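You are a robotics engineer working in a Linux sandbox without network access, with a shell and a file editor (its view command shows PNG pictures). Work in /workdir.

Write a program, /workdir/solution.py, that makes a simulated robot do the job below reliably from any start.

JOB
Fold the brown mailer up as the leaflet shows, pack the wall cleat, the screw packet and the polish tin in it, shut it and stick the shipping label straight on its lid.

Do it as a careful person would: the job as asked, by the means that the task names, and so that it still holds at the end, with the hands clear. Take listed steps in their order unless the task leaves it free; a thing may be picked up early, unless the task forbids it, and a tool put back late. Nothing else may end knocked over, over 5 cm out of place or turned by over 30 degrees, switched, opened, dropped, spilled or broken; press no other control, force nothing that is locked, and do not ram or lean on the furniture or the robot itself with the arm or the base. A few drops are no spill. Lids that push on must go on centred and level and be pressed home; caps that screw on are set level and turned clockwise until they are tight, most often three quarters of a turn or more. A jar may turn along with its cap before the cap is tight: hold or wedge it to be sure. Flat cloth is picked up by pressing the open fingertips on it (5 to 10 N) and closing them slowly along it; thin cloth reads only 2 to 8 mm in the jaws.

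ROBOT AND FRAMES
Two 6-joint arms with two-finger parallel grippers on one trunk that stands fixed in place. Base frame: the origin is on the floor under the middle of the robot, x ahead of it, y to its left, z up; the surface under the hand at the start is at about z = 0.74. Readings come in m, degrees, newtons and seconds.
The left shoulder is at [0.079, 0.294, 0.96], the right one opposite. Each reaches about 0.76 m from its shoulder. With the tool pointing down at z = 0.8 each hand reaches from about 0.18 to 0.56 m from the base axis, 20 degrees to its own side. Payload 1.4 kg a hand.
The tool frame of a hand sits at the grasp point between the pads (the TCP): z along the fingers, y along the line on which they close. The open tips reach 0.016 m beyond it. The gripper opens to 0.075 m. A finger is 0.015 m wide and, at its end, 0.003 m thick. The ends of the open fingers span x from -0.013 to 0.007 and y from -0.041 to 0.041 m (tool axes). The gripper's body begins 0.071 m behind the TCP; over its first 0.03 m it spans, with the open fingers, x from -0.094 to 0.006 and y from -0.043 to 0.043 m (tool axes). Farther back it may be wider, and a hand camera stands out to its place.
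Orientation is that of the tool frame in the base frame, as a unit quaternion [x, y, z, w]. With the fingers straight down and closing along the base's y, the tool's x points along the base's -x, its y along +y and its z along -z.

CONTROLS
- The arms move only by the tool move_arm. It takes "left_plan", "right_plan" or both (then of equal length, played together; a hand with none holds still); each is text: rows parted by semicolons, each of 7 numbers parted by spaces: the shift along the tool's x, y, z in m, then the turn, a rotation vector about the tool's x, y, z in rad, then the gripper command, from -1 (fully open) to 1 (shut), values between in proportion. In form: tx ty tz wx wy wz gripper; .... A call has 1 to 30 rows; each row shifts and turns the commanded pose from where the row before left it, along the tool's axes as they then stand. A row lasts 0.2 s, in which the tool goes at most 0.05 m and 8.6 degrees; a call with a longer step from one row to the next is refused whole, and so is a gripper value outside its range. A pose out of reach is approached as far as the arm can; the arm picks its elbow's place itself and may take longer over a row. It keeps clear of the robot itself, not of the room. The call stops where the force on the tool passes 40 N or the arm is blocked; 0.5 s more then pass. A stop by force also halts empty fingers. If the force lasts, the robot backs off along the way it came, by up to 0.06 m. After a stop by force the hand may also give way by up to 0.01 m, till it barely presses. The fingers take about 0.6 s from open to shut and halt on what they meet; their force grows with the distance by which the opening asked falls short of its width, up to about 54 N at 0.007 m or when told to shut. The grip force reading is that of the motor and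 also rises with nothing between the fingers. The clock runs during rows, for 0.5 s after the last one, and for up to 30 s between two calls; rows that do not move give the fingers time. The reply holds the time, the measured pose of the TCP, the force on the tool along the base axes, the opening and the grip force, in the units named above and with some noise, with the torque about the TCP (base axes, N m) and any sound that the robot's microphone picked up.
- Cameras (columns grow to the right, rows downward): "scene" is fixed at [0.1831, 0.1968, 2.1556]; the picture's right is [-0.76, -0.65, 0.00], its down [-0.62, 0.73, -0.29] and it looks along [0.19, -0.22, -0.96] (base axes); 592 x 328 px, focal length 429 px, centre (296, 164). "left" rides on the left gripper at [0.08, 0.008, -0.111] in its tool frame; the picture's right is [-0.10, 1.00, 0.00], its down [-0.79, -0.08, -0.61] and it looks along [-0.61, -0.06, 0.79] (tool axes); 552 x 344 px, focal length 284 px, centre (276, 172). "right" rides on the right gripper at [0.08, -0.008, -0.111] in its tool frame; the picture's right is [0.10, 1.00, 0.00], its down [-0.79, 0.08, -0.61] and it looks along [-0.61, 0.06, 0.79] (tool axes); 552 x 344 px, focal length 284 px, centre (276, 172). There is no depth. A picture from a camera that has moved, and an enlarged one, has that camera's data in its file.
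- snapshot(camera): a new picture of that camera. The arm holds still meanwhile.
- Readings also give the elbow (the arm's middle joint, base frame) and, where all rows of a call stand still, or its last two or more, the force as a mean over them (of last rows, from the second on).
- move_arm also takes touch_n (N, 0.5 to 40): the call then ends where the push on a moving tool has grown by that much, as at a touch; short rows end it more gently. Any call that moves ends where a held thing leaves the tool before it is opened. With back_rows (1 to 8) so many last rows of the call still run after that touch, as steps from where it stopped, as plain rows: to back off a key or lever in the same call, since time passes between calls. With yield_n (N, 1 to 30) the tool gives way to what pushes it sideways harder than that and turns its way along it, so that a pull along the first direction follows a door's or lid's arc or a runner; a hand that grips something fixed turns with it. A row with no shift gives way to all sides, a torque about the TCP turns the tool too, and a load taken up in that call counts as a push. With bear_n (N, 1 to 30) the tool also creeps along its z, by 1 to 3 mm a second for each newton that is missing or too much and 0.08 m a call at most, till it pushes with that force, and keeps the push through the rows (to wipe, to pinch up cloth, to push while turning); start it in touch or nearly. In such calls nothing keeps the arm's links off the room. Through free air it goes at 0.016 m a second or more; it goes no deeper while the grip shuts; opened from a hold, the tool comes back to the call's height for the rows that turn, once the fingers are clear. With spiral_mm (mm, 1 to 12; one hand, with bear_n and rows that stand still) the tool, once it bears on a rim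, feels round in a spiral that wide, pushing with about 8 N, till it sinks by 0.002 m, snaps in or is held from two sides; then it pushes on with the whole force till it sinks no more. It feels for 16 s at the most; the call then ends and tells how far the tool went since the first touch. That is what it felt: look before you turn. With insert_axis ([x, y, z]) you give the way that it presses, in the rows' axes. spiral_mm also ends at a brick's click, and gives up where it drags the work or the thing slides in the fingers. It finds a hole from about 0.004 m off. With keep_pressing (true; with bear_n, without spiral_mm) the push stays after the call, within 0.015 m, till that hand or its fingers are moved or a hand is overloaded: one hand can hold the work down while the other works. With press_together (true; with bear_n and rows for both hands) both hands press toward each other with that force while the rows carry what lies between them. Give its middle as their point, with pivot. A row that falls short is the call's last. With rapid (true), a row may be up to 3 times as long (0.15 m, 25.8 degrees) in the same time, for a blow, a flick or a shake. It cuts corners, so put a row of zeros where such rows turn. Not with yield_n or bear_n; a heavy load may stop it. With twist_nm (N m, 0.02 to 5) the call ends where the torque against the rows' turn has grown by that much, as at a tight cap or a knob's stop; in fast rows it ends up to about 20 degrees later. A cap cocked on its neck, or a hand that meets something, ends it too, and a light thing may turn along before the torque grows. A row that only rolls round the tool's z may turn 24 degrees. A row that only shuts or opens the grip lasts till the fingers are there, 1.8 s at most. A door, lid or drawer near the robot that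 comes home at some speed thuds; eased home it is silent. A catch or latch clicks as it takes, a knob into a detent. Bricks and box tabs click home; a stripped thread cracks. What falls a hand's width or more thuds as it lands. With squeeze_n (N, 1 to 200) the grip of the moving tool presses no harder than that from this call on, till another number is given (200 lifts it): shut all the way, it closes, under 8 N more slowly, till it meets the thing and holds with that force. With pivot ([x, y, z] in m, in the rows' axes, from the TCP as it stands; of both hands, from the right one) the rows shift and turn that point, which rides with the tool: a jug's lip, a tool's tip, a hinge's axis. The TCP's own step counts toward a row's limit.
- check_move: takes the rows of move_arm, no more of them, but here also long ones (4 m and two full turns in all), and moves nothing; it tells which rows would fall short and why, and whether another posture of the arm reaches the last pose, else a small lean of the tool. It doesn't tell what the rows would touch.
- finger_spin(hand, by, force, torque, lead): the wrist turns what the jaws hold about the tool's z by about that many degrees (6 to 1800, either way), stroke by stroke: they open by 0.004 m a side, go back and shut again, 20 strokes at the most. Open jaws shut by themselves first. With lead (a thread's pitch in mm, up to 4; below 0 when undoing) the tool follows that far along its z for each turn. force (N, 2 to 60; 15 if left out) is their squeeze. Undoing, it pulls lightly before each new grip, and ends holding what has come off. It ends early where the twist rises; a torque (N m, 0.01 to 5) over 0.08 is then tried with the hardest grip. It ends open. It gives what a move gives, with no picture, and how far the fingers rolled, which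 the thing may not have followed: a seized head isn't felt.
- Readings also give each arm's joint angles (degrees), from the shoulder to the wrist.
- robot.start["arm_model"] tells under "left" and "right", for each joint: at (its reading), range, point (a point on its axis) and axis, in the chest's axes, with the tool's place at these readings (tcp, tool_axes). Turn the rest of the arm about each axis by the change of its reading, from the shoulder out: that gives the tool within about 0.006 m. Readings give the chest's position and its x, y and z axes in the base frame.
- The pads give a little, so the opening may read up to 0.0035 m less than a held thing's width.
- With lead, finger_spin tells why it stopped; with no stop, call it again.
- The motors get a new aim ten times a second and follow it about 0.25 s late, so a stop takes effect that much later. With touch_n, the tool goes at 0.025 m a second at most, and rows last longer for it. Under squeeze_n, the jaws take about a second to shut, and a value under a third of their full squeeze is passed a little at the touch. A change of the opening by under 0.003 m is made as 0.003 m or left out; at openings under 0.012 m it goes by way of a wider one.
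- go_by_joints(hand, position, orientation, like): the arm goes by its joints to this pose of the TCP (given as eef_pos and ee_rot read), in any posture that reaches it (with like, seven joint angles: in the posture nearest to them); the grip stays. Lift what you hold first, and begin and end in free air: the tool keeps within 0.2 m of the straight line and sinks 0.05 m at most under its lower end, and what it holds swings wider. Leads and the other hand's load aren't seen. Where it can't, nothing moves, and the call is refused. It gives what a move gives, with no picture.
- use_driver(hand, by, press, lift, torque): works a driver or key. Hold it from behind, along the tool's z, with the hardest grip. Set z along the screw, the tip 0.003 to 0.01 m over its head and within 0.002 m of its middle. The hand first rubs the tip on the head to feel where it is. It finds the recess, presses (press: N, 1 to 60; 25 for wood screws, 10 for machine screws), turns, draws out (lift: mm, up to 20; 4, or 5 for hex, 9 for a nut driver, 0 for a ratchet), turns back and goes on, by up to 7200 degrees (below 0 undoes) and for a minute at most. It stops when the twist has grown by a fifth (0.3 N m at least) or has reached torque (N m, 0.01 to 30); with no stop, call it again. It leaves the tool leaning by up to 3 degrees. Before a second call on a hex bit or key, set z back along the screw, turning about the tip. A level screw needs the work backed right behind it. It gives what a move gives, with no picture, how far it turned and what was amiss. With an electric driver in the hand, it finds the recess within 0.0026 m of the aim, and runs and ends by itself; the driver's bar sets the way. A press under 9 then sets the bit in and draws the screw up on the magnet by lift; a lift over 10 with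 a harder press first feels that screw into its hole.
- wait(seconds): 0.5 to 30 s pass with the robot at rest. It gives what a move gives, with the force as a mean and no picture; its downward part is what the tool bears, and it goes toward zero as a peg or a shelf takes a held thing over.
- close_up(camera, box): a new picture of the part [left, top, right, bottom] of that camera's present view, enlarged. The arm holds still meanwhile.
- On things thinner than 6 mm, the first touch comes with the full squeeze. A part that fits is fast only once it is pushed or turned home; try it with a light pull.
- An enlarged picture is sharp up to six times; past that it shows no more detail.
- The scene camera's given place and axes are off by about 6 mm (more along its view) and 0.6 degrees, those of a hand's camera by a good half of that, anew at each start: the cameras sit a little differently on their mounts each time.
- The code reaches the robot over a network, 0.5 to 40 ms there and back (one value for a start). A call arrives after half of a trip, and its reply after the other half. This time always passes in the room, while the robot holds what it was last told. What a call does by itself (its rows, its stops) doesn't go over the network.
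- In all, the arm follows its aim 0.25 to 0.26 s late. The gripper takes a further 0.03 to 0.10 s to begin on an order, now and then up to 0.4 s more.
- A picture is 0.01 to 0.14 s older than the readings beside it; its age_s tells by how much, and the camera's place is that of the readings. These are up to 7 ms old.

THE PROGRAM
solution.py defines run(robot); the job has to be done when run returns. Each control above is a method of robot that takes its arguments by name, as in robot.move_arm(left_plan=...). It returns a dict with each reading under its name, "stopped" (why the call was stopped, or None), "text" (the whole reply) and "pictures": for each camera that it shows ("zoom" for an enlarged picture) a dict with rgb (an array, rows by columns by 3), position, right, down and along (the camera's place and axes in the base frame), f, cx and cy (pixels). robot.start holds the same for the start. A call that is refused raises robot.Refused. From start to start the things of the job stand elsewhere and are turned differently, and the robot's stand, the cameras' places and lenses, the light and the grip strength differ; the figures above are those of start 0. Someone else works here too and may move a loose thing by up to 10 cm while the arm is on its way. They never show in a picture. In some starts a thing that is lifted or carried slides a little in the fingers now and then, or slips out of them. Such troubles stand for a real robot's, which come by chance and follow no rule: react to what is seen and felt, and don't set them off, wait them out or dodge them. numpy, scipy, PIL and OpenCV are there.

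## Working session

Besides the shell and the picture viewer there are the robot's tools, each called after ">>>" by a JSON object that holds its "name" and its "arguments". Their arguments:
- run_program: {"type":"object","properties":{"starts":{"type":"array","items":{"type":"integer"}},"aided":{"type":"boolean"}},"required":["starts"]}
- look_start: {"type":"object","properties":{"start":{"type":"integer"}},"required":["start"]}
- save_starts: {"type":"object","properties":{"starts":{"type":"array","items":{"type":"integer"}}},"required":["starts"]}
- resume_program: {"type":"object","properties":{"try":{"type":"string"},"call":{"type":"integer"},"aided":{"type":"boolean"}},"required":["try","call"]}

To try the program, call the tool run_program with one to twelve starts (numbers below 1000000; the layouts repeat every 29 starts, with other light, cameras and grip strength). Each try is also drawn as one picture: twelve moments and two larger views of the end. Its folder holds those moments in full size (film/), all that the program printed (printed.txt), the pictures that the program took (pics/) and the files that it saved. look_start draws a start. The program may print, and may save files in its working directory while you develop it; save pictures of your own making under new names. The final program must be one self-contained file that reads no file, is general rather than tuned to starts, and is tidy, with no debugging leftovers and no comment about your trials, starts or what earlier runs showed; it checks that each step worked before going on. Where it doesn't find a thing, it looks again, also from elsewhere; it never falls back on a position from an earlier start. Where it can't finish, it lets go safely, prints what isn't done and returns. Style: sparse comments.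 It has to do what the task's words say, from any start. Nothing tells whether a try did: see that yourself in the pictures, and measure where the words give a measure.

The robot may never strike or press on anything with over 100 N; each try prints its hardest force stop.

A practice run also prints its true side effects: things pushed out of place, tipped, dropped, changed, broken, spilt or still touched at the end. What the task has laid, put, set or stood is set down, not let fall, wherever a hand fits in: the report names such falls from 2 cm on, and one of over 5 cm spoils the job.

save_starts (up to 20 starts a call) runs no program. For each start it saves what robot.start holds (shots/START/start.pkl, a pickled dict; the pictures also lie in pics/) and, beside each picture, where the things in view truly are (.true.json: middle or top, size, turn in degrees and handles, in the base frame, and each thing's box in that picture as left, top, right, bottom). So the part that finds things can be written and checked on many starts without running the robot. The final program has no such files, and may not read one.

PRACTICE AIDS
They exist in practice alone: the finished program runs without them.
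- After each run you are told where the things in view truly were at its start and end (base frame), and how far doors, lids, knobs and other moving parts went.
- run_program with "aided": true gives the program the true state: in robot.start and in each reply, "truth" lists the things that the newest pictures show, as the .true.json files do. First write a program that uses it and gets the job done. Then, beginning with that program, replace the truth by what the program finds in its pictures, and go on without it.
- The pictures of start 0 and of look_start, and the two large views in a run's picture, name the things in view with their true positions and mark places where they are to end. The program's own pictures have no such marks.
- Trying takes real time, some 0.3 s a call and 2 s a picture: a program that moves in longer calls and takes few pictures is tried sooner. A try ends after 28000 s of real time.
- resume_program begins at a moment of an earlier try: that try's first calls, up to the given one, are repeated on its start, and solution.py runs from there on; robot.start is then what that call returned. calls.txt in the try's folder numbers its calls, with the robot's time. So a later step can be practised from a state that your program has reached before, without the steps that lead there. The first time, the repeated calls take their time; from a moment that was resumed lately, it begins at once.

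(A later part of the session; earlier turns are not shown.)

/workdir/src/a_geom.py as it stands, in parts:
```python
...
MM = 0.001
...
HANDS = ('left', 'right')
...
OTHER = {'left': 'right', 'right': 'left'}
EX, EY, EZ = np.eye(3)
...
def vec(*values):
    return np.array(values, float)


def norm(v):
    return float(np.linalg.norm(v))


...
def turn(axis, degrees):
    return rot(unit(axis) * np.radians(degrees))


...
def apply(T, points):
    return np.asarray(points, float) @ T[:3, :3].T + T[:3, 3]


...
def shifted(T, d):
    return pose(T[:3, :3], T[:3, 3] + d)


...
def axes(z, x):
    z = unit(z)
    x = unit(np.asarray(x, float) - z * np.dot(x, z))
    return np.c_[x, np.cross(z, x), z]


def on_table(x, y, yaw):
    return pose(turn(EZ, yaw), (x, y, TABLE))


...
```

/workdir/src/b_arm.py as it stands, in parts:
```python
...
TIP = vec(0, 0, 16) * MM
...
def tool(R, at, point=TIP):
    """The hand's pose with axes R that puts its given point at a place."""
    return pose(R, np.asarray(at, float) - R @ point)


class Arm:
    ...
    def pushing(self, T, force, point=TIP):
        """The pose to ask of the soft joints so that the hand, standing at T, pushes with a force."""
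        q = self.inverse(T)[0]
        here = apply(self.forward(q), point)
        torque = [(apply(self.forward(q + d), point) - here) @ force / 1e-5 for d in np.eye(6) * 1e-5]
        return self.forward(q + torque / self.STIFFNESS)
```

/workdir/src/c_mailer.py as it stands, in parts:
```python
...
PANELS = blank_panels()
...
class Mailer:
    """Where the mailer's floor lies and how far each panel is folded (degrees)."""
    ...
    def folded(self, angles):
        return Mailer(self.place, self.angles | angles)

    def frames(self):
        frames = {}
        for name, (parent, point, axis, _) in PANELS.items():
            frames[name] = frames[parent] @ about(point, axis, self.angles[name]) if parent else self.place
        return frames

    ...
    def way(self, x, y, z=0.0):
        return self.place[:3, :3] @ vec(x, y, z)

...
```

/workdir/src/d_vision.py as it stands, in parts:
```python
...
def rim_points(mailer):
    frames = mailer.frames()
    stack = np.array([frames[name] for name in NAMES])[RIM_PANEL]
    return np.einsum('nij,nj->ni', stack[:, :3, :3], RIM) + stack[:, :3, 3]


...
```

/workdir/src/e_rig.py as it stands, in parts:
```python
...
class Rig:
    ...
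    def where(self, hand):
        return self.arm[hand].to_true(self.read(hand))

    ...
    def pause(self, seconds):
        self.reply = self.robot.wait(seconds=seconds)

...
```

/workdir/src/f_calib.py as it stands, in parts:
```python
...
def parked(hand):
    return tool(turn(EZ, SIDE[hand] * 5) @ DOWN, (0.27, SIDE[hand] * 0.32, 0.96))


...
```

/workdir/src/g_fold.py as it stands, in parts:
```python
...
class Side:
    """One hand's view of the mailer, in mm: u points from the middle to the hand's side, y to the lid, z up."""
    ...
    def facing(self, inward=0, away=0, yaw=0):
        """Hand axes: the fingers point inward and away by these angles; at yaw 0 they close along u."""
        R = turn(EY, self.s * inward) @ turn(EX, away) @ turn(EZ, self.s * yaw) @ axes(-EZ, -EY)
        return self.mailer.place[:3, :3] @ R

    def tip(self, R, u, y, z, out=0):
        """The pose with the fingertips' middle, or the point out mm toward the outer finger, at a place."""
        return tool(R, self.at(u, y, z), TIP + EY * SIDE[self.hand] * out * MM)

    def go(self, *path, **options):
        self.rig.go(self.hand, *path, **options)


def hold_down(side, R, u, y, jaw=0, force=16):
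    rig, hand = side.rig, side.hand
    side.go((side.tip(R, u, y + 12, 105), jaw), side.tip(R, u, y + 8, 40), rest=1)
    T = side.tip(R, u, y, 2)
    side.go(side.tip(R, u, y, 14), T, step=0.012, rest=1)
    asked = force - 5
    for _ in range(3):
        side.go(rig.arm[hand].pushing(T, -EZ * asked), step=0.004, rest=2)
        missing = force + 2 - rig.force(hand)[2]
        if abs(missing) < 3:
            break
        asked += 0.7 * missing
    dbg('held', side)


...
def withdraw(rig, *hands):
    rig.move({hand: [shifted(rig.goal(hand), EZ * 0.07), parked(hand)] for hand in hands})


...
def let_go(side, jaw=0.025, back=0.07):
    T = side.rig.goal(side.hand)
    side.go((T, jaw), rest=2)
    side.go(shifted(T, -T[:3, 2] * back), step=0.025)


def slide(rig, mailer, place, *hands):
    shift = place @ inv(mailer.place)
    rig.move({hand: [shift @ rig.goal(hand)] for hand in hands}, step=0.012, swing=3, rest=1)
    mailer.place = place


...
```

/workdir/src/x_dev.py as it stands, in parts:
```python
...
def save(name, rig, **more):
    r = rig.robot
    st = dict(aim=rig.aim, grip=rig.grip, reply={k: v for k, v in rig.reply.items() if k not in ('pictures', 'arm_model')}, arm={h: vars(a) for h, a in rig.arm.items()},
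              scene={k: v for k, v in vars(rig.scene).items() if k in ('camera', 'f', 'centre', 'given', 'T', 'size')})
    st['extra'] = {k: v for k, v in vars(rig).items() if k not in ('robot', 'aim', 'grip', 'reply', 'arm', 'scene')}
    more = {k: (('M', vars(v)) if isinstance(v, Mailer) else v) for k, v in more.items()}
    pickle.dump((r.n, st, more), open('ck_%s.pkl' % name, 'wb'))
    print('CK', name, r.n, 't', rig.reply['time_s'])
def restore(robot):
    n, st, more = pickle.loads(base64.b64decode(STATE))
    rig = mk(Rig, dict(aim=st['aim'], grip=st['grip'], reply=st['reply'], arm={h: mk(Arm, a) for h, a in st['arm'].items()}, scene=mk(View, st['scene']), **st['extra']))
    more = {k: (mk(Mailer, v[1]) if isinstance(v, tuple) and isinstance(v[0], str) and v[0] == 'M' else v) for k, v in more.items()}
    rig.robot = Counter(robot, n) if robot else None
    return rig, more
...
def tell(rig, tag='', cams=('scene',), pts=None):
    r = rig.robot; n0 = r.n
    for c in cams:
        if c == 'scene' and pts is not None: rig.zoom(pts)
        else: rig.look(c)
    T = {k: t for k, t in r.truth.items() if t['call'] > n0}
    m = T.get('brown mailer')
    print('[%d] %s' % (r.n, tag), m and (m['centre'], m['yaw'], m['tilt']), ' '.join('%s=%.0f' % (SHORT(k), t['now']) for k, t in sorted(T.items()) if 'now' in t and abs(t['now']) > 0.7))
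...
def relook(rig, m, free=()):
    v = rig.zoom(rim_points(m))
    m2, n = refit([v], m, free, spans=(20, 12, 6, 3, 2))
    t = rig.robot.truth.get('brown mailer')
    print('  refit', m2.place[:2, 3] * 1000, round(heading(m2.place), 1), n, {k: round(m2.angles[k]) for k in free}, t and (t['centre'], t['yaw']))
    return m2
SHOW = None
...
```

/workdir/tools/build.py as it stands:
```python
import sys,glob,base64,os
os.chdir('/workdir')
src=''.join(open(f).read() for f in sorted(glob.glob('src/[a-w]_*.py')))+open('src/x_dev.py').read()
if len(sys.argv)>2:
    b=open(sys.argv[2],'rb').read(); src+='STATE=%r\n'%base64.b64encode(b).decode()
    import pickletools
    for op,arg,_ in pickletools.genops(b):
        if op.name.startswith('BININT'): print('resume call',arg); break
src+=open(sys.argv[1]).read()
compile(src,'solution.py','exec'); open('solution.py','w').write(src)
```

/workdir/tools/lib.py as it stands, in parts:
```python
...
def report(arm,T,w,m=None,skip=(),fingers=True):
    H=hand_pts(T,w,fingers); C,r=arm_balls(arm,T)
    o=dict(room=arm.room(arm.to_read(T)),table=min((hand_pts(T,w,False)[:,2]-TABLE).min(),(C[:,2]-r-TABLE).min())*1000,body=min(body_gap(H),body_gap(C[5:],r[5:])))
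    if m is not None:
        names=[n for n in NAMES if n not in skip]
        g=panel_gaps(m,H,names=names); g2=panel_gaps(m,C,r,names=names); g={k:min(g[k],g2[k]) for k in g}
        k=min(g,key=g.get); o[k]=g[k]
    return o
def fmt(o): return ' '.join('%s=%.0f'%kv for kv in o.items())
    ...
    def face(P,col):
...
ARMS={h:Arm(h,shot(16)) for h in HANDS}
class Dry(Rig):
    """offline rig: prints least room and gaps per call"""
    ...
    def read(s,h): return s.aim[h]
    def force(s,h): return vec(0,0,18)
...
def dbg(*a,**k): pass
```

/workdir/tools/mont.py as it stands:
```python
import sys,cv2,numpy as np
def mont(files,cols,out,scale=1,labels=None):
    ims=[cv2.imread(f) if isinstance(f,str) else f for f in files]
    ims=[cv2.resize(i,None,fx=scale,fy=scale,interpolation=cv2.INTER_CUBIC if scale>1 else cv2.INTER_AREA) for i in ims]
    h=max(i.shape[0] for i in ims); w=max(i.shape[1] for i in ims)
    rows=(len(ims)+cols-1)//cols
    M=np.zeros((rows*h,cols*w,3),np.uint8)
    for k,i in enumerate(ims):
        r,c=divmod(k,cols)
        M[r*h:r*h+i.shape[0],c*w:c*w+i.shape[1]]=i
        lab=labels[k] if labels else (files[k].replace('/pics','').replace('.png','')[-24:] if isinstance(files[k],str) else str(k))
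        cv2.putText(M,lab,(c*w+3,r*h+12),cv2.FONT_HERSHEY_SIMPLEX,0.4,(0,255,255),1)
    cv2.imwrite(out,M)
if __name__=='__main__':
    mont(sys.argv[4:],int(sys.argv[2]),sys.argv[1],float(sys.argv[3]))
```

>>> {"name": "resume_program", "arguments": {"try": "045_start16", "call": 165, "aided": true}}

```text
start 16: the program ran to its end; ended at 320 s after 30 calls; force stops 0; side effects: none; picture: runs/047_start16/film.png
truly, at the start (base frame, m): brown mailer middle [0.359, -0.008, 0.741], turned -86.0 degrees; wall cleat middle [0.361, 0.336, 0.748], turned 73.0 degrees; brown mailer inside top [0.363, -0.008, 0.743], turned -86.0 degrees; screw packet middle [0.631, 0.23, 0.748], turned -30.0 degrees; polish tin middle [0.496, 0.379, 0.748], turned -11.0 degrees; shipping label middle [0.49, -0.328, 0.815], turned -81.0 degrees; brown mailer left inner wall middle [0.345, 0.204, 0.741], turned to 0.0 degrees (shut 90.0, open 0.0); brown mailer left wall top middle [0.347, 0.167, 0.741], turned to 0.0 degrees (shut 90.0, open 0.0); brown mailer left outer wall middle [0.35, 0.129, 0.741], turned to 0.0 degrees (shut 90.0, open 0.0); brown mailer left front ear middle [0.252, 0.114, 0.741], turned to -0.0 degrees (shut 90.0, open 0.0); brown mailer left back ear middle [0.449, 0.128, 0.741], turned to 0.0 degrees (shut 90.0, open 0.0); brown mailer right inner wall middle [0.373, -0.221, 0.741], turned to 0.0 degrees (shut 90.0, open 0.0); label feeder middle [0.522, -0.323, 0.777], turned -81.0 degrees; brown mailer left lid wing middle [0.55, 0.123, 0.741], turned to 0.0 degrees (shut 90.0, open 0.0); brown mailer front wall middle [0.26, -0.015, 0.741], turned to 0.0 degrees (shut 90.0, open 0.0); brown mailer right wall top middle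 [0.371, -0.184, 0.741], turned to 0.0 degrees (shut 90.0, open 0.0)
truly, at the end (base frame, m): brown mailer middle [0.387, 0.106, 0.741], turned -91.0 degrees; wall cleat middle [0.361, 0.336, 0.748], turned 73.0 degrees; brown mailer inside top [0.391, 0.106, 0.743], turned -91.0 degrees; screw packet middle [0.631, 0.23, 0.748], turned -30.0 degrees; polish tin middle [0.496, 0.379, 0.748], turned -11.0 degrees; shipping label middle [0.49, -0.328, 0.815], turned -81.0 degrees; brown mailer left lid wing middle [0.456, 0.223, 0.875], turned to 0.1 degrees (shut 90.0, open 0.0); brown mailer left wall top middle [0.388, 0.206, 0.811], turned to 79.1 degrees (shut 90.0, open 0.0); brown mailer left front ear middle [0.351, 0.207, 0.775], turned to 89.6 degrees (shut 90.0, open 0.0); brown mailer left outer wall middle [0.388, 0.21, 0.776], turned to 89.7 degrees (shut 90.0, open 0.0); brown mailer left inner wall middle [0.388, 0.203, 0.778], turned to 100.2 degrees (shut 90.0, open 0.0); brown mailer left back ear middle [0.424, 0.206, 0.775], turned to 89.6 degrees (shut 90.0, open 0.0); brown mailer tuck flap middle [0.457, 0.105, 0.969], turned to -0.0 degrees (shut 90.0, open 0.0); brown mailer lid middle [0.455, 0.106, 0.874], turned to -0.1 degrees (shut 90.0, open 0.0); brown mailer front wall middle [0.321, 0.107, 0.776], turned to 88.9 degrees (shut 90.0, open 0.0); label feeder middle [0.522, -0.323, 0.777], turned -81.0 degrees
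truly, parts that move: brown mailer left inner wall turns from 90 (shut) to 0 (open) degrees: 0 at the start, 0 to 100.6 on the way, 100.2 at the end; brown mailer left wall top turns from 90 (shut) to 0 (open) degrees: 0 at the start, 0 to 80.1 on the way, 79.1 at the end; brown mailer left outer wall turns from 90 (shut) to 0 (open) degrees: 0 at the start, 0 to 90.1 on the way, 89.7 at the end; brown mailer left front ear turns from 90 (shut) to 0 (open) degrees: -0 at the start, -0 to 89.7 on the way, 89.6 at the end; brown mailer left back ear turns from 90 (shut) to 0 (open) degrees: 0 at the start, 0 to 89.7 on the way, 89.6 at the end; brown mailer right inner wall turns from 90 (shut) to 0 (open) degrees: 0 at the start, 0 to 108.4 on the way, 97.9 at the end; brown mailer left lid wing turns from 90 (shut) to 0 (open) degrees: 0 at the start, 0 to 0.1 on the way, 0.1 at the end; brown mailer front wall turns from 90 (shut) to 0 (open) degrees: 0 at the start, 0 to 88.9 on the way, 88.9 at the end
  refit [382.8 109.5] -88.7 337 {'back': 87, 'front': 87} ([0.386, 0.102, 0.743], -90.0)
tilted r [264.6  -6.   10.1] [-1.   0.2  2.3] w0.0 [171]  ([0.387, 0.104, 0.755], -91.0, 7) back=87 front=87 Lback ear=90 Lfront ear=90 Linner=100 Louter=90 Ltop=80
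under r [231.8  -9.   11.5] [-2.1 -0.7  2.2] w0.0 [173]  ([0.387, 0.104, 0.755], -91.0, 7) back=87 front=87 Lback ear=90 Lfront ear=90 Linner=100 Louter=90 Ltop=80
90 r [110.4  -8.7  99.5] [-3.8 -4.5  1.4] w71.6 [176]  ([0.386, 0.108, 0.742], -91.0, 0) Lback ear=90 Lfront ear=90 Linner=100 Louter=90 Ltop=80 Rfront ear=90 Rinner=13 Router=90 Rtop=18
168 r [90.  -8.7 79.6] [-3.3 -2.7  2.5] w71.8 [178]  ([0.386, 0.108, 0.742], -91.0, 0) Lback ear=90 Lfront ear=90 Linner=100 Louter=90 Ltop=80 Rback ear=90 Rfront ear=90 Rinner=14 Router=90 Rtop=59
228 r [90.3 -7.8 37. ] [-1.5 -1.7  3. ] w52.0 [180]  ([0.386, 0.108, 0.741], -91.0, 0) Lback ear=90 Lfront ear=90 Linner=100 Louter=90 Ltop=80 Rback ear=90 Rfront ear=90 Rinner=47 Router=89 Rtop=98
250 r [92.4 -7.4 29. ] [-2.   3.3 10.2] w23.4 [182]  ([0.385, 0.105, 0.741], -91.0, 0) Lback ear=90 Lfront ear=90 Linner=101 Louter=90 Ltop=80 Rback ear=90 Rfront ear=90 Rinner=65 Router=89 Rtop=97
shut r [96.7 -6.3 28.2] [-1.8 -0.5 11.1] w8.5 [184]  ([0.386, 0.106, 0.741], -91.0, 0) Lback ear=90 Lfront ear=90 Linner=101 Louter=90 Ltop=80 Rback ear=90 Rfront ear=90 Rinner=108 Router=90 Rtop=72
  [186] heard: click, click
drag r [97.2 -3.8 20. ] [-2.9 -0.7 14.5] w9.4 [187]  ([0.387, 0.106, 0.741], -91.0, 0) Lback ear=90 Lfront ear=90 Linner=101 Louter=90 Ltop=80 Rback ear=90 Rfront ear=90 Rinner=99 Router=90 Rtop=82
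hold r [96.2 -2.9 21.5] [-1.2  0.7  2.2] w8.5 [189]  ([0.387, 0.106, 0.741], -91.0, 0) Lback ear=90 Lfront ear=90 Linner=101 Louter=90 Ltop=80 Rback ear=90 Rfront ear=90 Rinner=99 Router=90 Rtop=82
  refit [383.5 113.3] -89.5 380 {'back': 89, 'front': 88, 'lid': 0} ([0.387, 0.106, 0.741], -91.0)
CK H 195 t 319.8
```

```bash
cd /workdir; P=runs/047_start16/pics; cp $(ls $P/*zoom.png | tail -1) v/a.png; ls runs/047_start16/film | tail -4
```

```text
08_317s.png
09_317s.png
10_320s.png
11_320s.png
```

View /workdir/v/a.png

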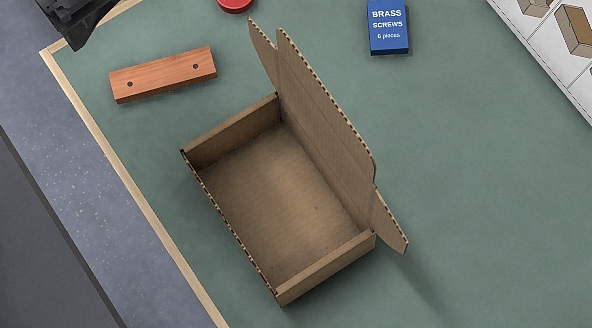

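```bash
cd /workdir; cat >> src/g_fold.py <<'E'


FORMED = {'front': 88, 'back': 89} | {f'{hand} {part}': angle for hand in HANDS for part, angle in (
    ('front ear', 90), ('back ear', 90), ('outer', 90), ('top', 80), ('inner', 100))}


def astride(side, panel, u, y, far, near, lean, push=(0, 0)):
    """Pose and jaw width for fingers that lie along a standing panel, far and near mm inside of its outer face."""
    frame = side.mailer.frames()[panel]
    down = 1 if panel == 'front' else -1
    R = frame[:3, :3] @ turn(EZ, side.s * down * lean) @ axes(down * EY, side.s * EX)
    T = tool(R, apply(frame, vec(side.s * u, y, (far + near) / 2) * MM))
    return side.rig.arm[side.hand].pushing(T, frame[:3, :3] @ vec(side.s * push[0], 0, push[1])), (far - near) * MM


def crease_wing(rig, mailer, hand):
    side, other = Side(rig, mailer, hand), Side(rig, mailer, OTHER[hand])
    other.go(astride(other, 'lid', 120, 335, 24, -21, 50))
    other.go(astride(other, 'lid', 55, 280, 24, -21, 50), step=0.02, rest=1)
    other.go(astride(other, 'lid', 55, 280, 1.5, 1.5, 50), rest=4)
    dbg('held', other)

    def jaws(u, far, near, y=205, push=(0, 0)):
        return astride(side, 'lid', u, y, far, near, 60, push)

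    side.go(jaws(190, -15, -35, 240))
    side.go(jaws(140, -15, -35), step=0.02, rest=1)
    dbg('behind', side)
    side.go(jaws(141, 12, -20, push=(0, 2)), jaws(131, 28, -18, push=(-1.5, 1)), jaws(112, 38, -14, push=(-2.5, 0)), step=0.008, rest=1)
    dbg('90', side)
    side.go(jaws(94, 42, -6, push=(-3, 0)), jaws(80, 38, -2, push=(-2.5, 0)), jaws(72, 28, -2, push=(-1.5, 0)), jaws(62, 20, -2), step=0.008, rest=1)
    dbg('150', side)
    side.go(jaws(62, 4, 4), rest=8, squeeze_n=25)
    dbg('shut', side)
    side.go(jaws(62, 24, -4), rest=1, squeeze_n=200)
    side.go(jaws(80, 42, -6), jaws(105, 48, -8, 215), jaws(160, 48, -8, 245), step=0.012)
    dbg('free', side)
    side.go(parked(hand))
    let_go(other, 0.04, 0.085)
    other.go(parked(other.hand))
E
cat > /tmp/d.py <<'E'
exec(open('/workdir/tools/lib.py').read())
for X0,y0 in ((0.38,0.0),(0.34,0.0),(0.36,0.05),(0.38,0.11)):
  for h in HANDS:
    m=Mailer(on_table(X0,y0,-90),FORMED|{OTHER[h]+' wing':95})
    r=Dry(m,skip=('floor',h+' wing'),quiet=True)
    crease_wing(r,m,h)
    print(X0,y0,h,fmt({k:v for k,v in r.worst.items() if v<30}))
print(np.degrees(ARMS['left'].limits))
E
python3 /tmp/d.py
```

```text
0.38 0.0 left r:room=13 r:tuck=-1 l:room=13 l:tuck=-1 l:lid=2
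0.38 0.0 right l:room=13 l:tuck=-1 r:room=13 r:tuck=-1 r:lid=4
0.34 0.0 left r:room=13 r:tuck=-1 l:room=13 l:tuck=-1 l:lid=1
0.34 0.0 right l:room=13 l:tuck=-1 r:room=13 r:tuck=-1 r:lid=1
0.36 0.05 left r:room=13 r:tuck=-1 l:room=5 l:tuck=-1 l:lid=1
0.36 0.05 right l:room=7 l:tuck=-1 r:room=13 r:tuck=-1 r:lid=1
0.38 0.11 left r:room=13 r:tuck=-1 l:room=-13 l:tuck=-1 l:lid=1
0.38 0.11 right l:room=-8 l:tuck=-1 r:room=13 r:tuck=-1 r:lid=1
[[-148.  173.]
 [ -88.  118.]
 [   2.  175.]
 [ -88.   88.]
 [   2.  178.]
 [-118.  118.]]
```

```bash
cd /workdir; cat >> src/g_fold.py <<'E'


def grip_wall(side):
    R = side.facing(0, 27)
    side.go((side.tip(R, 100, -40, 110), 0.04))
    side.go(side.tip(R, 100, -8, 35), step=0.02, rest=1)
    side.go((side.tip(R, 100, -8, 35), 0), rest=4)


def press_to(side, T, force, tries=3):
    """Brings the fingertips to T against a spring that needs about this force."""
    arm, extra = side.rig.arm[side.hand], np.zeros(3)
    for _ in range(tries):
        side.go(shifted(arm.pushing(T, force), extra), step=0.008, rest=1)
        short = apply(T, TIP) - apply(side.rig.where(side.hand), TIP)
        if norm(short) < 2.5 * MM:
            break
        extra += 0.8 * short
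    return arm.pushing(T, force)[:3, 3] + extra - T[:3, 3]


def shut_lid(rig, mailer):
    side, other = Side(rig, mailer, 'right'), Side(rig, mailer, 'left')
    hold_down(other, other.facing(25), 101, -10, z=71)

    def on(panel, d, lid, tuck, off=2.5):
        frame = mailer.folded({'lid': lid, 'tuck': tuck}).frames()[panel]
        R = side.facing(np.interp(lid, (0, 45), (30, 15)), np.interp(lid + tuck, (0, 170), (0, 35)), 88)
        return tool(R, apply(frame, vec(10, PANELS[panel][1][1] / MM + d, -off) * MM)), frame[:3, 2]

    def pressed(lid, tuck):
        T, inward = on('tuck', 38, lid, tuck)
        return T, inward * tuck / 25

    side.go((on('tuck', 85, 0, 0, 16)[0], 0))
    side.go(on('tuck', 38, 0, 0, 16)[0], step=0.02, rest=1)
    dbg('behind', side)
    for leg in (((15, 5), (30, 9), (45, 14)), ((54, 25), (57, 45), (57, 70)), ((57, 90), (57, 105))):
        side.go(*[rig.arm['right'].pushing(*pressed(*angles)) for angles in leg], step=0.01, rest=1)
        dbg('fold', side)
    offset = press_to(side, *pressed(57, 113))
    dbg('folded', side)
    side.go(*[shifted(pressed(*angles)[0], offset) for angles in ((63, 113), (69, 111))], step=0.008, rest=1)
    dbg('in', side)
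    side.go(on('tuck', 36, 69, 108, 25)[0], on('tuck', -25, 69, 108, 25)[0], step=0.012, rest=1)
    dbg('free', side)
    side.go(on('lid', 108, 69, 0, 25)[0], *[on('lid', 108, a, 0, 0)[0] for a in (69, 80, 93)], step=0.008, rest=2)
    dbg('down', side)
    withdraw(rig, 'right')
    dbg('shut', side)
    withdraw(rig, 'left')
E
python3 - <<'E'
p='/workdir/src/g_fold.py'; s=open(p).read()
s=s.replace("def hold_down(side, R, u, y, jaw=0, force=16):","def hold_down(side, R, u, y, z=2, force=16):")
s=s.replace("""    side.go((side.tip(R, u, y + 12, 105), jaw), side.tip(R, u, y + 8, 40), rest=1)
    T = side.tip(R, u, y, 2)
    side.go(side.tip(R, u, y, 14), T, step=0.012, rest=1)
""","""    side.go((side.tip(R, u, y + 12, 105 + z), 0), side.tip(R, u, y + 8, 40 + z), rest=1)
    T = side.tip(R, u, y, z)
    side.go(side.tip(R, u, y, 12 + z), T, step=0.012, rest=1)
""")
open(p,'w').write(s)
E
cat > /tmp/d.py <<'E'
exec(open('/workdir/tools/lib.py').read())
m=Mailer(on_table(0.36,0,-90),FORMED|{'left wing':95,'right wing':95})
r=Dry(m,skip=('floor','tuck','lid'))
shut_lid(r,m)
print(fmt(r.worst))
E
python3 /tmp/d.py
cat > src/x1.py <<'E'
def run(robot):
    global SHOW
    rig,st=restore(robot); m=st['m']
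    r=Side(rig,m,'right')
    grip_wall(r); slide(rig,m,on_table(0.36,0,-90),'right'); let_go(r); withdraw(rig,'right')
    m=relook(rig,m,['back','lid'])
    save('box',rig,m=m)
    for h in HANDS:
        crease_wing(rig,m,h)
        m=relook(rig,m.folded({h+' wing':95}),['lid','tuck',h+' wing'])
    tell(rig,'',pts=rim_points(m))
    save('wings',rig,m=m)
E
python3 tools/build.py src/x1.py runs/047_start16/ck_H.pkl
```

```text
  1 l:left wing=11
  2 l:left wing=0
  3 l:left wing=1
  4 r:room=-17
  5 r:room=3
  15 l:left wing=5
l:room=13 l:table=94 l:body=91 l:left wing=0 arms=48 r:room=-17 r:table=102 r:body=24 r:right wing=53 r:front=30 r:left wing=47
resume call 195
```

>>> {"name": "resume_program", "arguments": {"try": "047_start16", "call": 195, "aided": true}}

```text
start 16: the program ran to its end; ended at 399 s after 51 calls; force stops 0; side effects: none; picture: runs/048_start16/film.png
truly, at the start (base frame, m): brown mailer middle [0.359, -0.008, 0.741], turned -86.0 degrees; wall cleat middle [0.361, 0.336, 0.748], turned 73.0 degrees; brown mailer inside top [0.363, -0.008, 0.743], turned -86.0 degrees; screw packet middle [0.631, 0.23, 0.748], turned -30.0 degrees; polish tin middle [0.496, 0.379, 0.748], turned -11.0 degrees; shipping label middle [0.49, -0.328, 0.815], turned -81.0 degrees; brown mailer left inner wall middle [0.345, 0.204, 0.741], turned to 0.0 degrees (shut 90.0, open 0.0); brown mailer left wall top middle [0.347, 0.167, 0.741], turned to 0.0 degrees (shut 90.0, open 0.0); brown mailer left outer wall middle [0.35, 0.129, 0.741], turned to 0.0 degrees (shut 90.0, open 0.0); brown mailer left front ear middle [0.252, 0.114, 0.741], turned to -0.0 degrees (shut 90.0, open 0.0); brown mailer left back ear middle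 [0.449, 0.128, 0.741], turned to 0.0 degrees (shut 90.0, open 0.0); brown mailer right inner wall middle [0.373, -0.221, 0.741], turned to 0.0 degrees (shut 90.0, open 0.0); label feeder middle [0.522, -0.323, 0.777], turned -81.0 degrees; brown mailer left lid wing middle [0.55, 0.123, 0.741], turned to 0.0 degrees (shut 90.0, open 0.0); brown mailer front wall middle [0.26, -0.015, 0.741], turned to 0.0 degrees (shut 90.0, open 0.0); brown mailer right wall top middle [0.371, -0.184, 0.741], turned to 0.0 degrees (shut 90.0, open 0.0)
truly, at the end (base frame, m): brown mailer middle [0.358, -0.005, 0.741], turned -92.0 degrees; wall cleat middle [0.361, 0.336, 0.748], turned 73.0 degrees; brown mailer inside top [0.362, -0.006, 0.743], turned -92.0 degrees; screw packet middle [0.631, 0.23, 0.748], turned -30.0 degrees; polish tin middle [0.496, 0.379, 0.748], turned -11.0 degrees; shipping label middle [0.49, -0.328, 0.815], turned -81.0 degrees; brown mailer left lid wing middle [0.402, 0.084, 0.876], turned to 92.9 degrees (shut 90.0, open 0.0); brown mailer right lid wing middle [0.396, -0.097, 0.876], turned to 92.6 degrees (shut 90.0, open 0.0); brown mailer left wall top middle [0.361, 0.095, 0.811], turned to 79.0 degrees (shut 90.0, open 0.0); brown mailer right wall top middle [0.356, -0.106, 0.811], turned to 81.5 degrees (shut 90.0, open 0.0); brown mailer left front ear middle [0.325, 0.096, 0.775], turned to 89.6 degrees (shut 90.0, open 0.0); brown mailer left outer wall middle [0.362, 0.098, 0.776], turned to 89.7 degrees (shut 90.0, open 0.0); brown mailer left inner wall middle [0.361, 0.091, 0.778], turned to 100.3 degrees (shut 90.0, open 0.0); brown mailer right outer wall middle [0.355, -0.109, 0.776], turned to 89.7 degrees (shut 90.0, open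 0.0); brown mailer right inner wall middle [0.356, -0.102, 0.777], turned to 97.8 degrees (shut 90.0, open 0.0); label feeder middle [0.522, -0.323, 0.777], turned -81.0 degrees
truly, parts that move: brown mailer left inner wall turns from 90 (shut) to 0 (open) degrees: 0 at the start, 0 to 100.6 on the way, 100.3 at the end; brown mailer left wall top turns from 90 (shut) to 0 (open) degrees: 0 at the start, 0 to 80.1 on the way, 79 at the end; brown mailer left outer wall turns from 90 (shut) to 0 (open) degrees: 0 at the start, 0 to 90.1 on the way, 89.7 at the end; brown mailer left front ear turns from 90 (shut) to 0 (open) degrees: -0 at the start, -0 to 89.7 on the way, 89.6 at the end; brown mailer left back ear turns from 90 (shut) to 0 (open) degrees: 0 at the start, 0 to 89.6 on the way, 89.6 at the end; brown mailer right inner wall turns from 90 (shut) to 0 (open) degrees: 0 at the start, 0 to 108.4 on the way, 97.8 at the end; brown mailer left lid wing turns from 90 (shut) to 0 (open) degrees: 0 at the start, 0 to 172 on the way, 92.9 at the end; brown mailer front wall turns from 90 (shut) to 0 (open) degrees: 0 at the start, 0 to 89 on the way, 89 at the end
  refit [362.1   1.8] -90.1 317 {'back': 89, 'lid': 0} ([0.363, -0.005, 0.741], -91.0)
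CK box 203 t 333.0
held r [ 55.7  68.8 218.6] [-1.9 -0.7  1.2] w2.0 [207]  ([0.362, -0.005, 0.742], -91.0, 0) back=89 Rback ear=90 Rfront ear=90 Rinner=98 Router=90 Rtop=82
behind l [143.1  92.6 137.1] [ 5.2  1.3 -1. ] w20.5 [210]  ([0.362, -0.005, 0.742], -91.0, 0) back=89 Lfront ear=90 Linner=100 Louter=90 Ltop=79 Rtop=82
90 l [111.1  59.7 141.3] [ 7.4  4.2 -0.1] w52.0 [212]  ([0.357, -0.005, 0.742], -90.0, 0) back=89 Lfront ear=90 Linner=100 Lwing=61 Louter=90 Ltop=79 Rtop=82
150 l [ 66.1  55.  139.5] [-4.3  3.   0.1] w22.3 [214]  ([0.358, -0.007, 0.743], -91.0, 1) back=90 Lfront ear=90 Linner=100 Lwing=144 Louter=90 Ltop=79 lid=-1 Rtop=82 tuck=1
shut l [ 65.1  63.8 139.3] [-2.1  1.8  1.5] w5.8 [216]  ([0.36, -0.007, 0.742], -91.0, 1) back=90 Lfront ear=90 Linner=100 Lwing=172 Louter=90 Ltop=79 Rtop=82
free l [161.7  52.9 179.7] [-4.7 -1.3 -0.3] w56.0 [219]  ([0.36, -0.007, 0.743], -91.0, 1) Lfront ear=90 Linner=100 Lwing=93 Louter=90 Ltop=79 Rback ear=90 Rtop=82
  refit [359.3   0.3] -89.9 277 {'lid': 1, 'tuck': 1, 'left wing': 94} ([0.36, -0.007, 0.741], -91.0)
held l [ 55.2  66.3 217. ] [2.4 0.3 4.4] w2.0 [228]  ([0.359, -0.006, 0.742], -91.0, 0) back=90 Lfront ear=90 Linner=100 Lwing=93 Louter=90 Ltop=79 Rtop=82
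behind r [142.3  93.2 139. ] [ 2.9 -1.5  0.4] w20.0 [231]  ([0.359, -0.006, 0.742], -91.0, 0) Lwing=93 Ltop=79 Rback ear=90 Rfront ear=90 Rinner=98 Router=90 Rtop=82
90 r [113.5  61.  140.9] [ 5.9 -4.1 -0.2] w51.7 [233]  ([0.351, -0.005, 0.742], -93.0, 0) back=90 Lwing=93 lid=-1 Rback ear=90 Rfront ear=90 Rinner=98 Rwing=51 Router=90 Rtop=82
150 r [ 65.9  54.1 140.2] [-2.1 -3.1  2.1] w21.8 [235]  ([0.351, -0.004, 0.744], -92.0, 2) back=90 Lwing=93 Rback ear=90 Rfront ear=90 Rinner=98 Rwing=149 Router=90 Rtop=82 tuck=2
shut r [ 64.4  62.3 140. ] [-1.3 -2.   1.3] w5.9 [237]  ([0.358, -0.005, 0.742], -92.0, 0) back=90 Lwing=93 Rback ear=90 Rfront ear=90 Rinner=98 Rwing=172 Router=90 Rtop=82 tuck=1
free r [162.5  52.2 179. ] [-4.4  2.   0.2] w56.0 [240]  ([0.358, -0.005, 0.742], -92.0, 0) Lwing=93 Ltop=79 Rback ear=90 Rfront ear=90 Rinner=98 Rwing=93 Router=90 Rtop=82 tuck=1
  refit [358.1   1.4] -90.5 282 {'lid': 1, 'tuck': 0, 'right wing': 95} ([0.358, -0.005, 0.741], -92.0)
[246]  ([0.358, -0.005, 0.741], -92.0, 0) Lfront ear=90 Linner=100 Lwing=93 Louter=90 Ltop=79 Rfront ear=90 Rinner=98 Rwing=93 Router=90 Rtop=82
CK wings 246 t 398.6
```

```bash
cd /workdir; python3 - <<'E'
p='/workdir/src/g_fold.py'; s=open(p).read()
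s=s.replace("np.interp(lid, (0, 45), (30, 15)), np.interp(lid + tuck, (0, 170), (0, 35)), 88)","np.interp(lid, (0, 45), (45, 15)), np.interp(lid + tuck, (0, 170), (3, 33)), 88)")
s=s.replace("""    side.go((on('tuck', 85, 0, 0, 16)[0], 0))
    side.go(on('tuck', 38, 0, 0, 16)[0], step=0.02, rest=1)
""","""    behind = on('tuck', 38, 0, 0, 20)[0]
    side.go((shifted(behind, mailer.way(170, 0, 0) * MM), 0), behind, rest=1)
""")
open(p,'w').write(s)
E
python3 /tmp/d.py
cat > src/x1.py <<'E'
def run(robot):
    rig,st=restore(robot); m=st['m']
    shut_lid(rig,m)
    m=relook(rig,m.folded({'lid':88,'tuck':90}),['lid'])
    rig.pause(20)
    tell(rig,'',pts=rim_points(m))
    save('shut',rig,m=m)
E
python3 tools/build.py src/x1.py runs/048_start16/ck_wings.pkl
```

```text
  1 l:left wing=11
  2 l:left wing=0
  3 l:left wing=1
  14 l:left wing=5
l:room=13 l:table=94 l:body=91 l:left wing=0 arms=49 r:room=13 r:table=102 r:body=27 r:right wing=54 r:front=30 r:left wing=48
resume call 246
```

```bash
cd /workdir; sed -i 's/hold_down(other, other.facing(25), 101, -10, z=71)/hold_down(other, other.facing(33), 101, -10, z=72)/' src/g_fold.py; python3 /tmp/d.py; python3 tools/build.py src/x1.py runs/048_start16/ck_wings.pkl
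```

```text
  1 l:left wing=18
  2 l:left wing=13
  3 l:left wing=14
  14 l:left wing=18
l:room=13 l:table=89 l:body=90 l:left wing=13 arms=60 r:room=13 r:table=102 r:body=27 r:right wing=54 r:front=30 r:left wing=48
resume call 246
```

>>> {"name": "resume_program", "arguments": {"try": "048_start16", "call": 246, "aided": true}}

```text
start 16: the program ran to its end; ended at 459 s after 30 calls; force stops 0; side effects: kit mailer right dust is still touched; kit mailer left dust is still touched; picture: runs/049_start16/film.png
truly, at the start (base frame, m): brown mailer middle [0.359, -0.008, 0.741], turned -86.0 degrees; wall cleat middle [0.361, 0.336, 0.748], turned 73.0 degrees; brown mailer inside top [0.363, -0.008, 0.743], turned -86.0 degrees; screw packet middle [0.631, 0.23, 0.748], turned -30.0 degrees; polish tin middle [0.496, 0.379, 0.748], turned -11.0 degrees; shipping label middle [0.49, -0.328, 0.815], turned -81.0 degrees; brown mailer left inner wall middle [0.345, 0.204, 0.741], turned to 0.0 degrees (shut 90.0, open 0.0); brown mailer left wall top middle [0.347, 0.167, 0.741], turned to 0.0 degrees (shut 90.0, open 0.0); brown mailer left outer wall middle [0.35, 0.129, 0.741], turned to 0.0 degrees (shut 90.0, open 0.0); brown mailer left front ear middle [0.252, 0.114, 0.741], turned to -0.0 degrees (shut 90.0, open 0.0); brown mailer left back ear middle [0.449, 0.128, 0.741], turned to 0.0 degrees (shut 90.0, open 0.0); brown mailer right inner wall middle [0.373, -0.221, 0.741], turned to 0.0 degrees (shut 90.0, open 0.0); label feeder middle [0.522, -0.323, 0.777], turned -81.0 degrees; brown mailer left lid wing middle [0.55, 0.123, 0.741], turned to 0.0 degrees (shut 90.0, open 0.0); brown mailer front wall middle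 [0.26, -0.015, 0.741], turned to 0.0 degrees (shut 90.0, open 0.0); brown mailer right wall top middle [0.371, -0.184, 0.741], turned to 0.0 degrees (shut 90.0, open 0.0)
truly, at the end (base frame, m): brown mailer middle [0.248, 0.013, 0.743], turned -90.0 degrees; wall cleat middle [0.361, 0.336, 0.748], turned 73.0 degrees; screw packet middle [0.631, 0.23, 0.748], turned -30.0 degrees; polish tin middle [0.496, 0.379, 0.748], turned -11.0 degrees; shipping label middle [0.49, -0.328, 0.815], turned -81.0 degrees; brown mailer left lid wing middle [0.208, 0.103, 0.85], turned to 92.9 degrees (shut 90.0, open 0.0); brown mailer left wall top middle [0.217, 0.113, 0.806], turned to 78.7 degrees (shut 90.0, open 0.0); brown mailer left outer wall middle [0.233, 0.116, 0.774], turned to 89.7 degrees (shut 90.0, open 0.0); brown mailer right lid wing middle [0.208, -0.078, 0.85], turned to 92.4 degrees (shut 90.0, open 0.0); brown mailer left inner wall middle [0.232, 0.109, 0.776], turned to 100.5 degrees (shut 90.0, open 0.0); brown mailer right wall top middle [0.217, -0.088, 0.805], turned to 86.4 degrees (shut 90.0, open 0.0); brown mailer right back ear middle [0.265, -0.088, 0.789], turned to 89.6 degrees (shut 90.0, open 0.0); brown mailer left front ear middle [0.201, 0.113, 0.757], turned to 89.6 degrees (shut 90.0, open 0.0); brown mailer right outer wall middle [0.233, -0.091, 0.774], turned to 89.6 degrees (shut 90.0, open 0.0); brown mailer right inner wall middle [0.232, -0.084, 0.775], turned to 93.0 degrees (shut 90.0, open 0.0); brown mailer lid middle [0.224, 0.013, 0.871], turned to 28.6 degrees (shut 90.0, open 0.0)
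truly, parts that move: brown mailer left inner wall turns from 90 (shut) to 0 (open) degrees: 0 at the start, 0 to 100.5 on the way, 100.5 at the end; brown mailer left wall top turns from 90 (shut) to 0 (open) degrees: 0 at the start, 0 to 79.1 on the way, 78.7 at the end; brown mailer left outer wall turns from 90 (shut) to 0 (open) degrees: 0 at the start, 0 to 89.7 on the way, 89.7 at the end; brown mailer left front ear turns from 90 (shut) to 0 (open) degrees: -0 at the start, -0 to 89.6 on the way, 89.6 at the end; brown mailer left back ear turns from 90 (shut) to 0 (open) degrees: 0 at the start, 0 to 0 on the way, 0 at the end; brown mailer right inner wall turns from 90 (shut) to 0 (open) degrees: 0 at the start, 0 to 98.6 on the way, 93 at the end; brown mailer left lid wing turns from 90 (shut) to 0 (open) degrees: 0 at the start, 0 to 172 on the way, 92.9 at the end; brown mailer front wall turns from 90 (shut) to 0 (open) degrees: 0 at the start, 0 to 89.5 on the way, 89.5 at the end
held l [142.5 -18.2  32.6] [-0.6  0.3  1.6] w0.0 [252]  ([0.358, -0.005, 0.741], -92.0, 0) back=90 front=89 Lfront ear=90 Linner=100 Lwing=93 Louter=90 Ltop=79 Rinner=98 tuck=1
behind r [ 10.   90.8 238.7] [-5.9 -2.2 -1.9] w0.0 [254]  ([0.358, -0.005, 0.741], -92.0, 0) back=90 front=89 Lfront ear=90 Linner=100 Lwing=93 Louter=90 Ltop=79 Rwing=93 tuck=1
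fold r [ 10.3 -53.2 186.2] [ 0.  -0.4  0.7] w0.0 [256]  ([0.254, 0.022, 0.743], -103.0, 12) back=91 Lfront ear=90 Linner=100 Lwing=93 Louter=90 Ltop=79 lid=2 Rwing=92 Rtop=82 tuck=2
fold r [ -0.2 -80.8 122.5] [-5.3  1.1  6.9] w0.0 [258]  ([0.271, 0.007, 0.747], -115.0, 12) back=87 Lfront ear=90 Linner=100 Lwing=93 Louter=90 Ltop=79 lid=54 Rwing=92 Rtop=86 tuck=-39
fold r [ 11.7 -50.5 110.4] [-1.1 -0.7  1.9] w0.0 [260]  ([0.26, 0.01, 0.746], -110.0, 17) back=90 Lfront ear=90 Linner=100 Lwing=93 Louter=90 Ltop=79 lid=32 Rback ear=90 Rwing=93 Rtop=86
folded r [ 10.4 -50.1 104.9] [ 1.1 -0.3  2.4] w0.0 [264]  ([0.244, 0.012, 0.741], -101.0, 15) back=90 Lfront ear=90 Linner=100 Lwing=93 Louter=90 Ltop=79 lid=30 Rback ear=90 Rwing=92 Rtop=86
in r [ 11.8 -53.6  83. ] [ 0.7 -0.4  2.5] w0.0 [266]  ([0.233, 0.012, 0.739], -94.0, 14) back=90 Linner=100 Louter=90 Ltop=79 lid=34 Rback ear=90 Rinner=93 Rwing=94 Router=90 Rtop=86
free r [ 10.8 -75.2 143.7] [ 0.1 -0.2 -2.3] w0.0 [268]  ([0.248, 0.013, 0.743], -90.0, 26) back=90 Linner=100 Lwing=94 Louter=90 Ltop=79 lid=29 Rback ear=90 Rwing=93 Rtop=86 tuck=-24
down r [ 11.  -41.5  68.3] [ 0.  -0.4  2.1] w0.0 [270]  ([0.248, 0.013, 0.743], -90.0, 26) back=90 Linner=100 Louter=90 Ltop=79 lid=29 Rback ear=90 Rinner=93 Rwing=93 Router=90 Rtop=86
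shut r [324.9 -81.5 218.7] [-3.1  0.4 -2.3] w0.0 [272]  ([0.248, 0.013, 0.743], -90.0, 26) back=90 front=90 Lfront ear=90 Linner=100 Lwing=94 Louter=90 Ltop=79 lid=29 Rback ear=90 Rinner=93
  refit [357.7   8. ] -91.1 3 {'lid': 88} ([0.248, 0.013, 0.743], -90.0)
[276]  ([0.248, 0.013, 0.743], -90.0, 26) Lfront ear=90 Linner=100 Lwing=93 Louter=90 Ltop=79 Rback ear=90 Rinner=93 Rwing=92 Router=90 Rtop=86
CK shut 276 t 459.2
```

```bash
cd /workdir; cat > /tmp/d.py <<'E'
exec(open('/workdir/tools/lib.py').read())
for X0 in (0.36,0.39,0.42):
  for y0 in (0,0.05):
    for lean in (35,50,65):
        out=[]
        for th,ph in ((0,0),(30,10),(45,15),(50,25),(50,40),(50,55)):
            m=Mailer(on_table(X0,y0,-90),FORMED|{'lid':th,'tuck':ph,'left wing':93,'right wing':93})
            r=Dry(m); s=Side(r,m,'left')
            T,w=astride(s,'tuck',55,280,1.5,1.5,lean)
            o=report(r.arm['left'],T,0.003,m,skip=('tuck',))
            out.append('%3.0f/%3.0f'%(o['room'],o['body']))
        print(X0,y0,lean,' '.join(out))
E
python3 /tmp/d.py
```

```text
0.36 0 35  26/223  36/107  13/ 59   5/ 23 -39/-27 -65/-67
0.36 0 50  40/211  28/107   6/ 60 -10/ 16 -51/-28 -70/-56
0.36 0 65  27/211  23/105   4/ 48 -21/  7 -52/ -1 -67/-45
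0.36 0.05 35  23/223  31/107   6/ 59  -5/ 23 -62/-27 -82/-66
0.36 0.05 50  32/209  25/107   1/ 60 -23/ 16 -75/-28 -86/-56
0.36 0.05 65  24/208  23/107   1/ 48 -27/  7 -66/ -1 -79/-47
0.39 0 35  21/241  41/124  17/ 71   8/ 23 -34/-27 -59/-63
0.39 0 50  35/240  34/124  11/ 66  -4/ 16 -42/ -3 -62/-53
0.39 0 65  26/240  30/106  10/ 50 -12/ 32 -40/ -1 -57/-32
0.39 0.05 35  19/239  35/124  10/ 71  -1/ 23 -52/-27 -74/-65
0.39 0.05 50  28/238  31/124   6/ 66 -11/ 16 -58/ -3 -75/-57
0.39 0.05 65  24/237  29/108   7/ 49 -14/ 31 -49/ -1 -67/-39
0.42 0 35  14/270  46/141  21/ 79  10/ 23 -28/  0 -53/-40
0.42 0 50  29/270  39/134  16/ 66   0/ 29 -33/ -0 -54/-28
0.42 0 65  26/250  36/131  16/ 79  -5/ 39 -31/ -1 -48/ -4
0.42 0.05 35  13/269  41/141  14/ 79   4/ 23 -42/  0 -65/-49
0.42 0.05 50  23/268  36/135  11/ 66  -4/ 28 -44/ -0 -65/-36
0.42 0.05 65  24/254  30/127  14/ 77  -5/ 40 -37/ -0 -56/ -9
```

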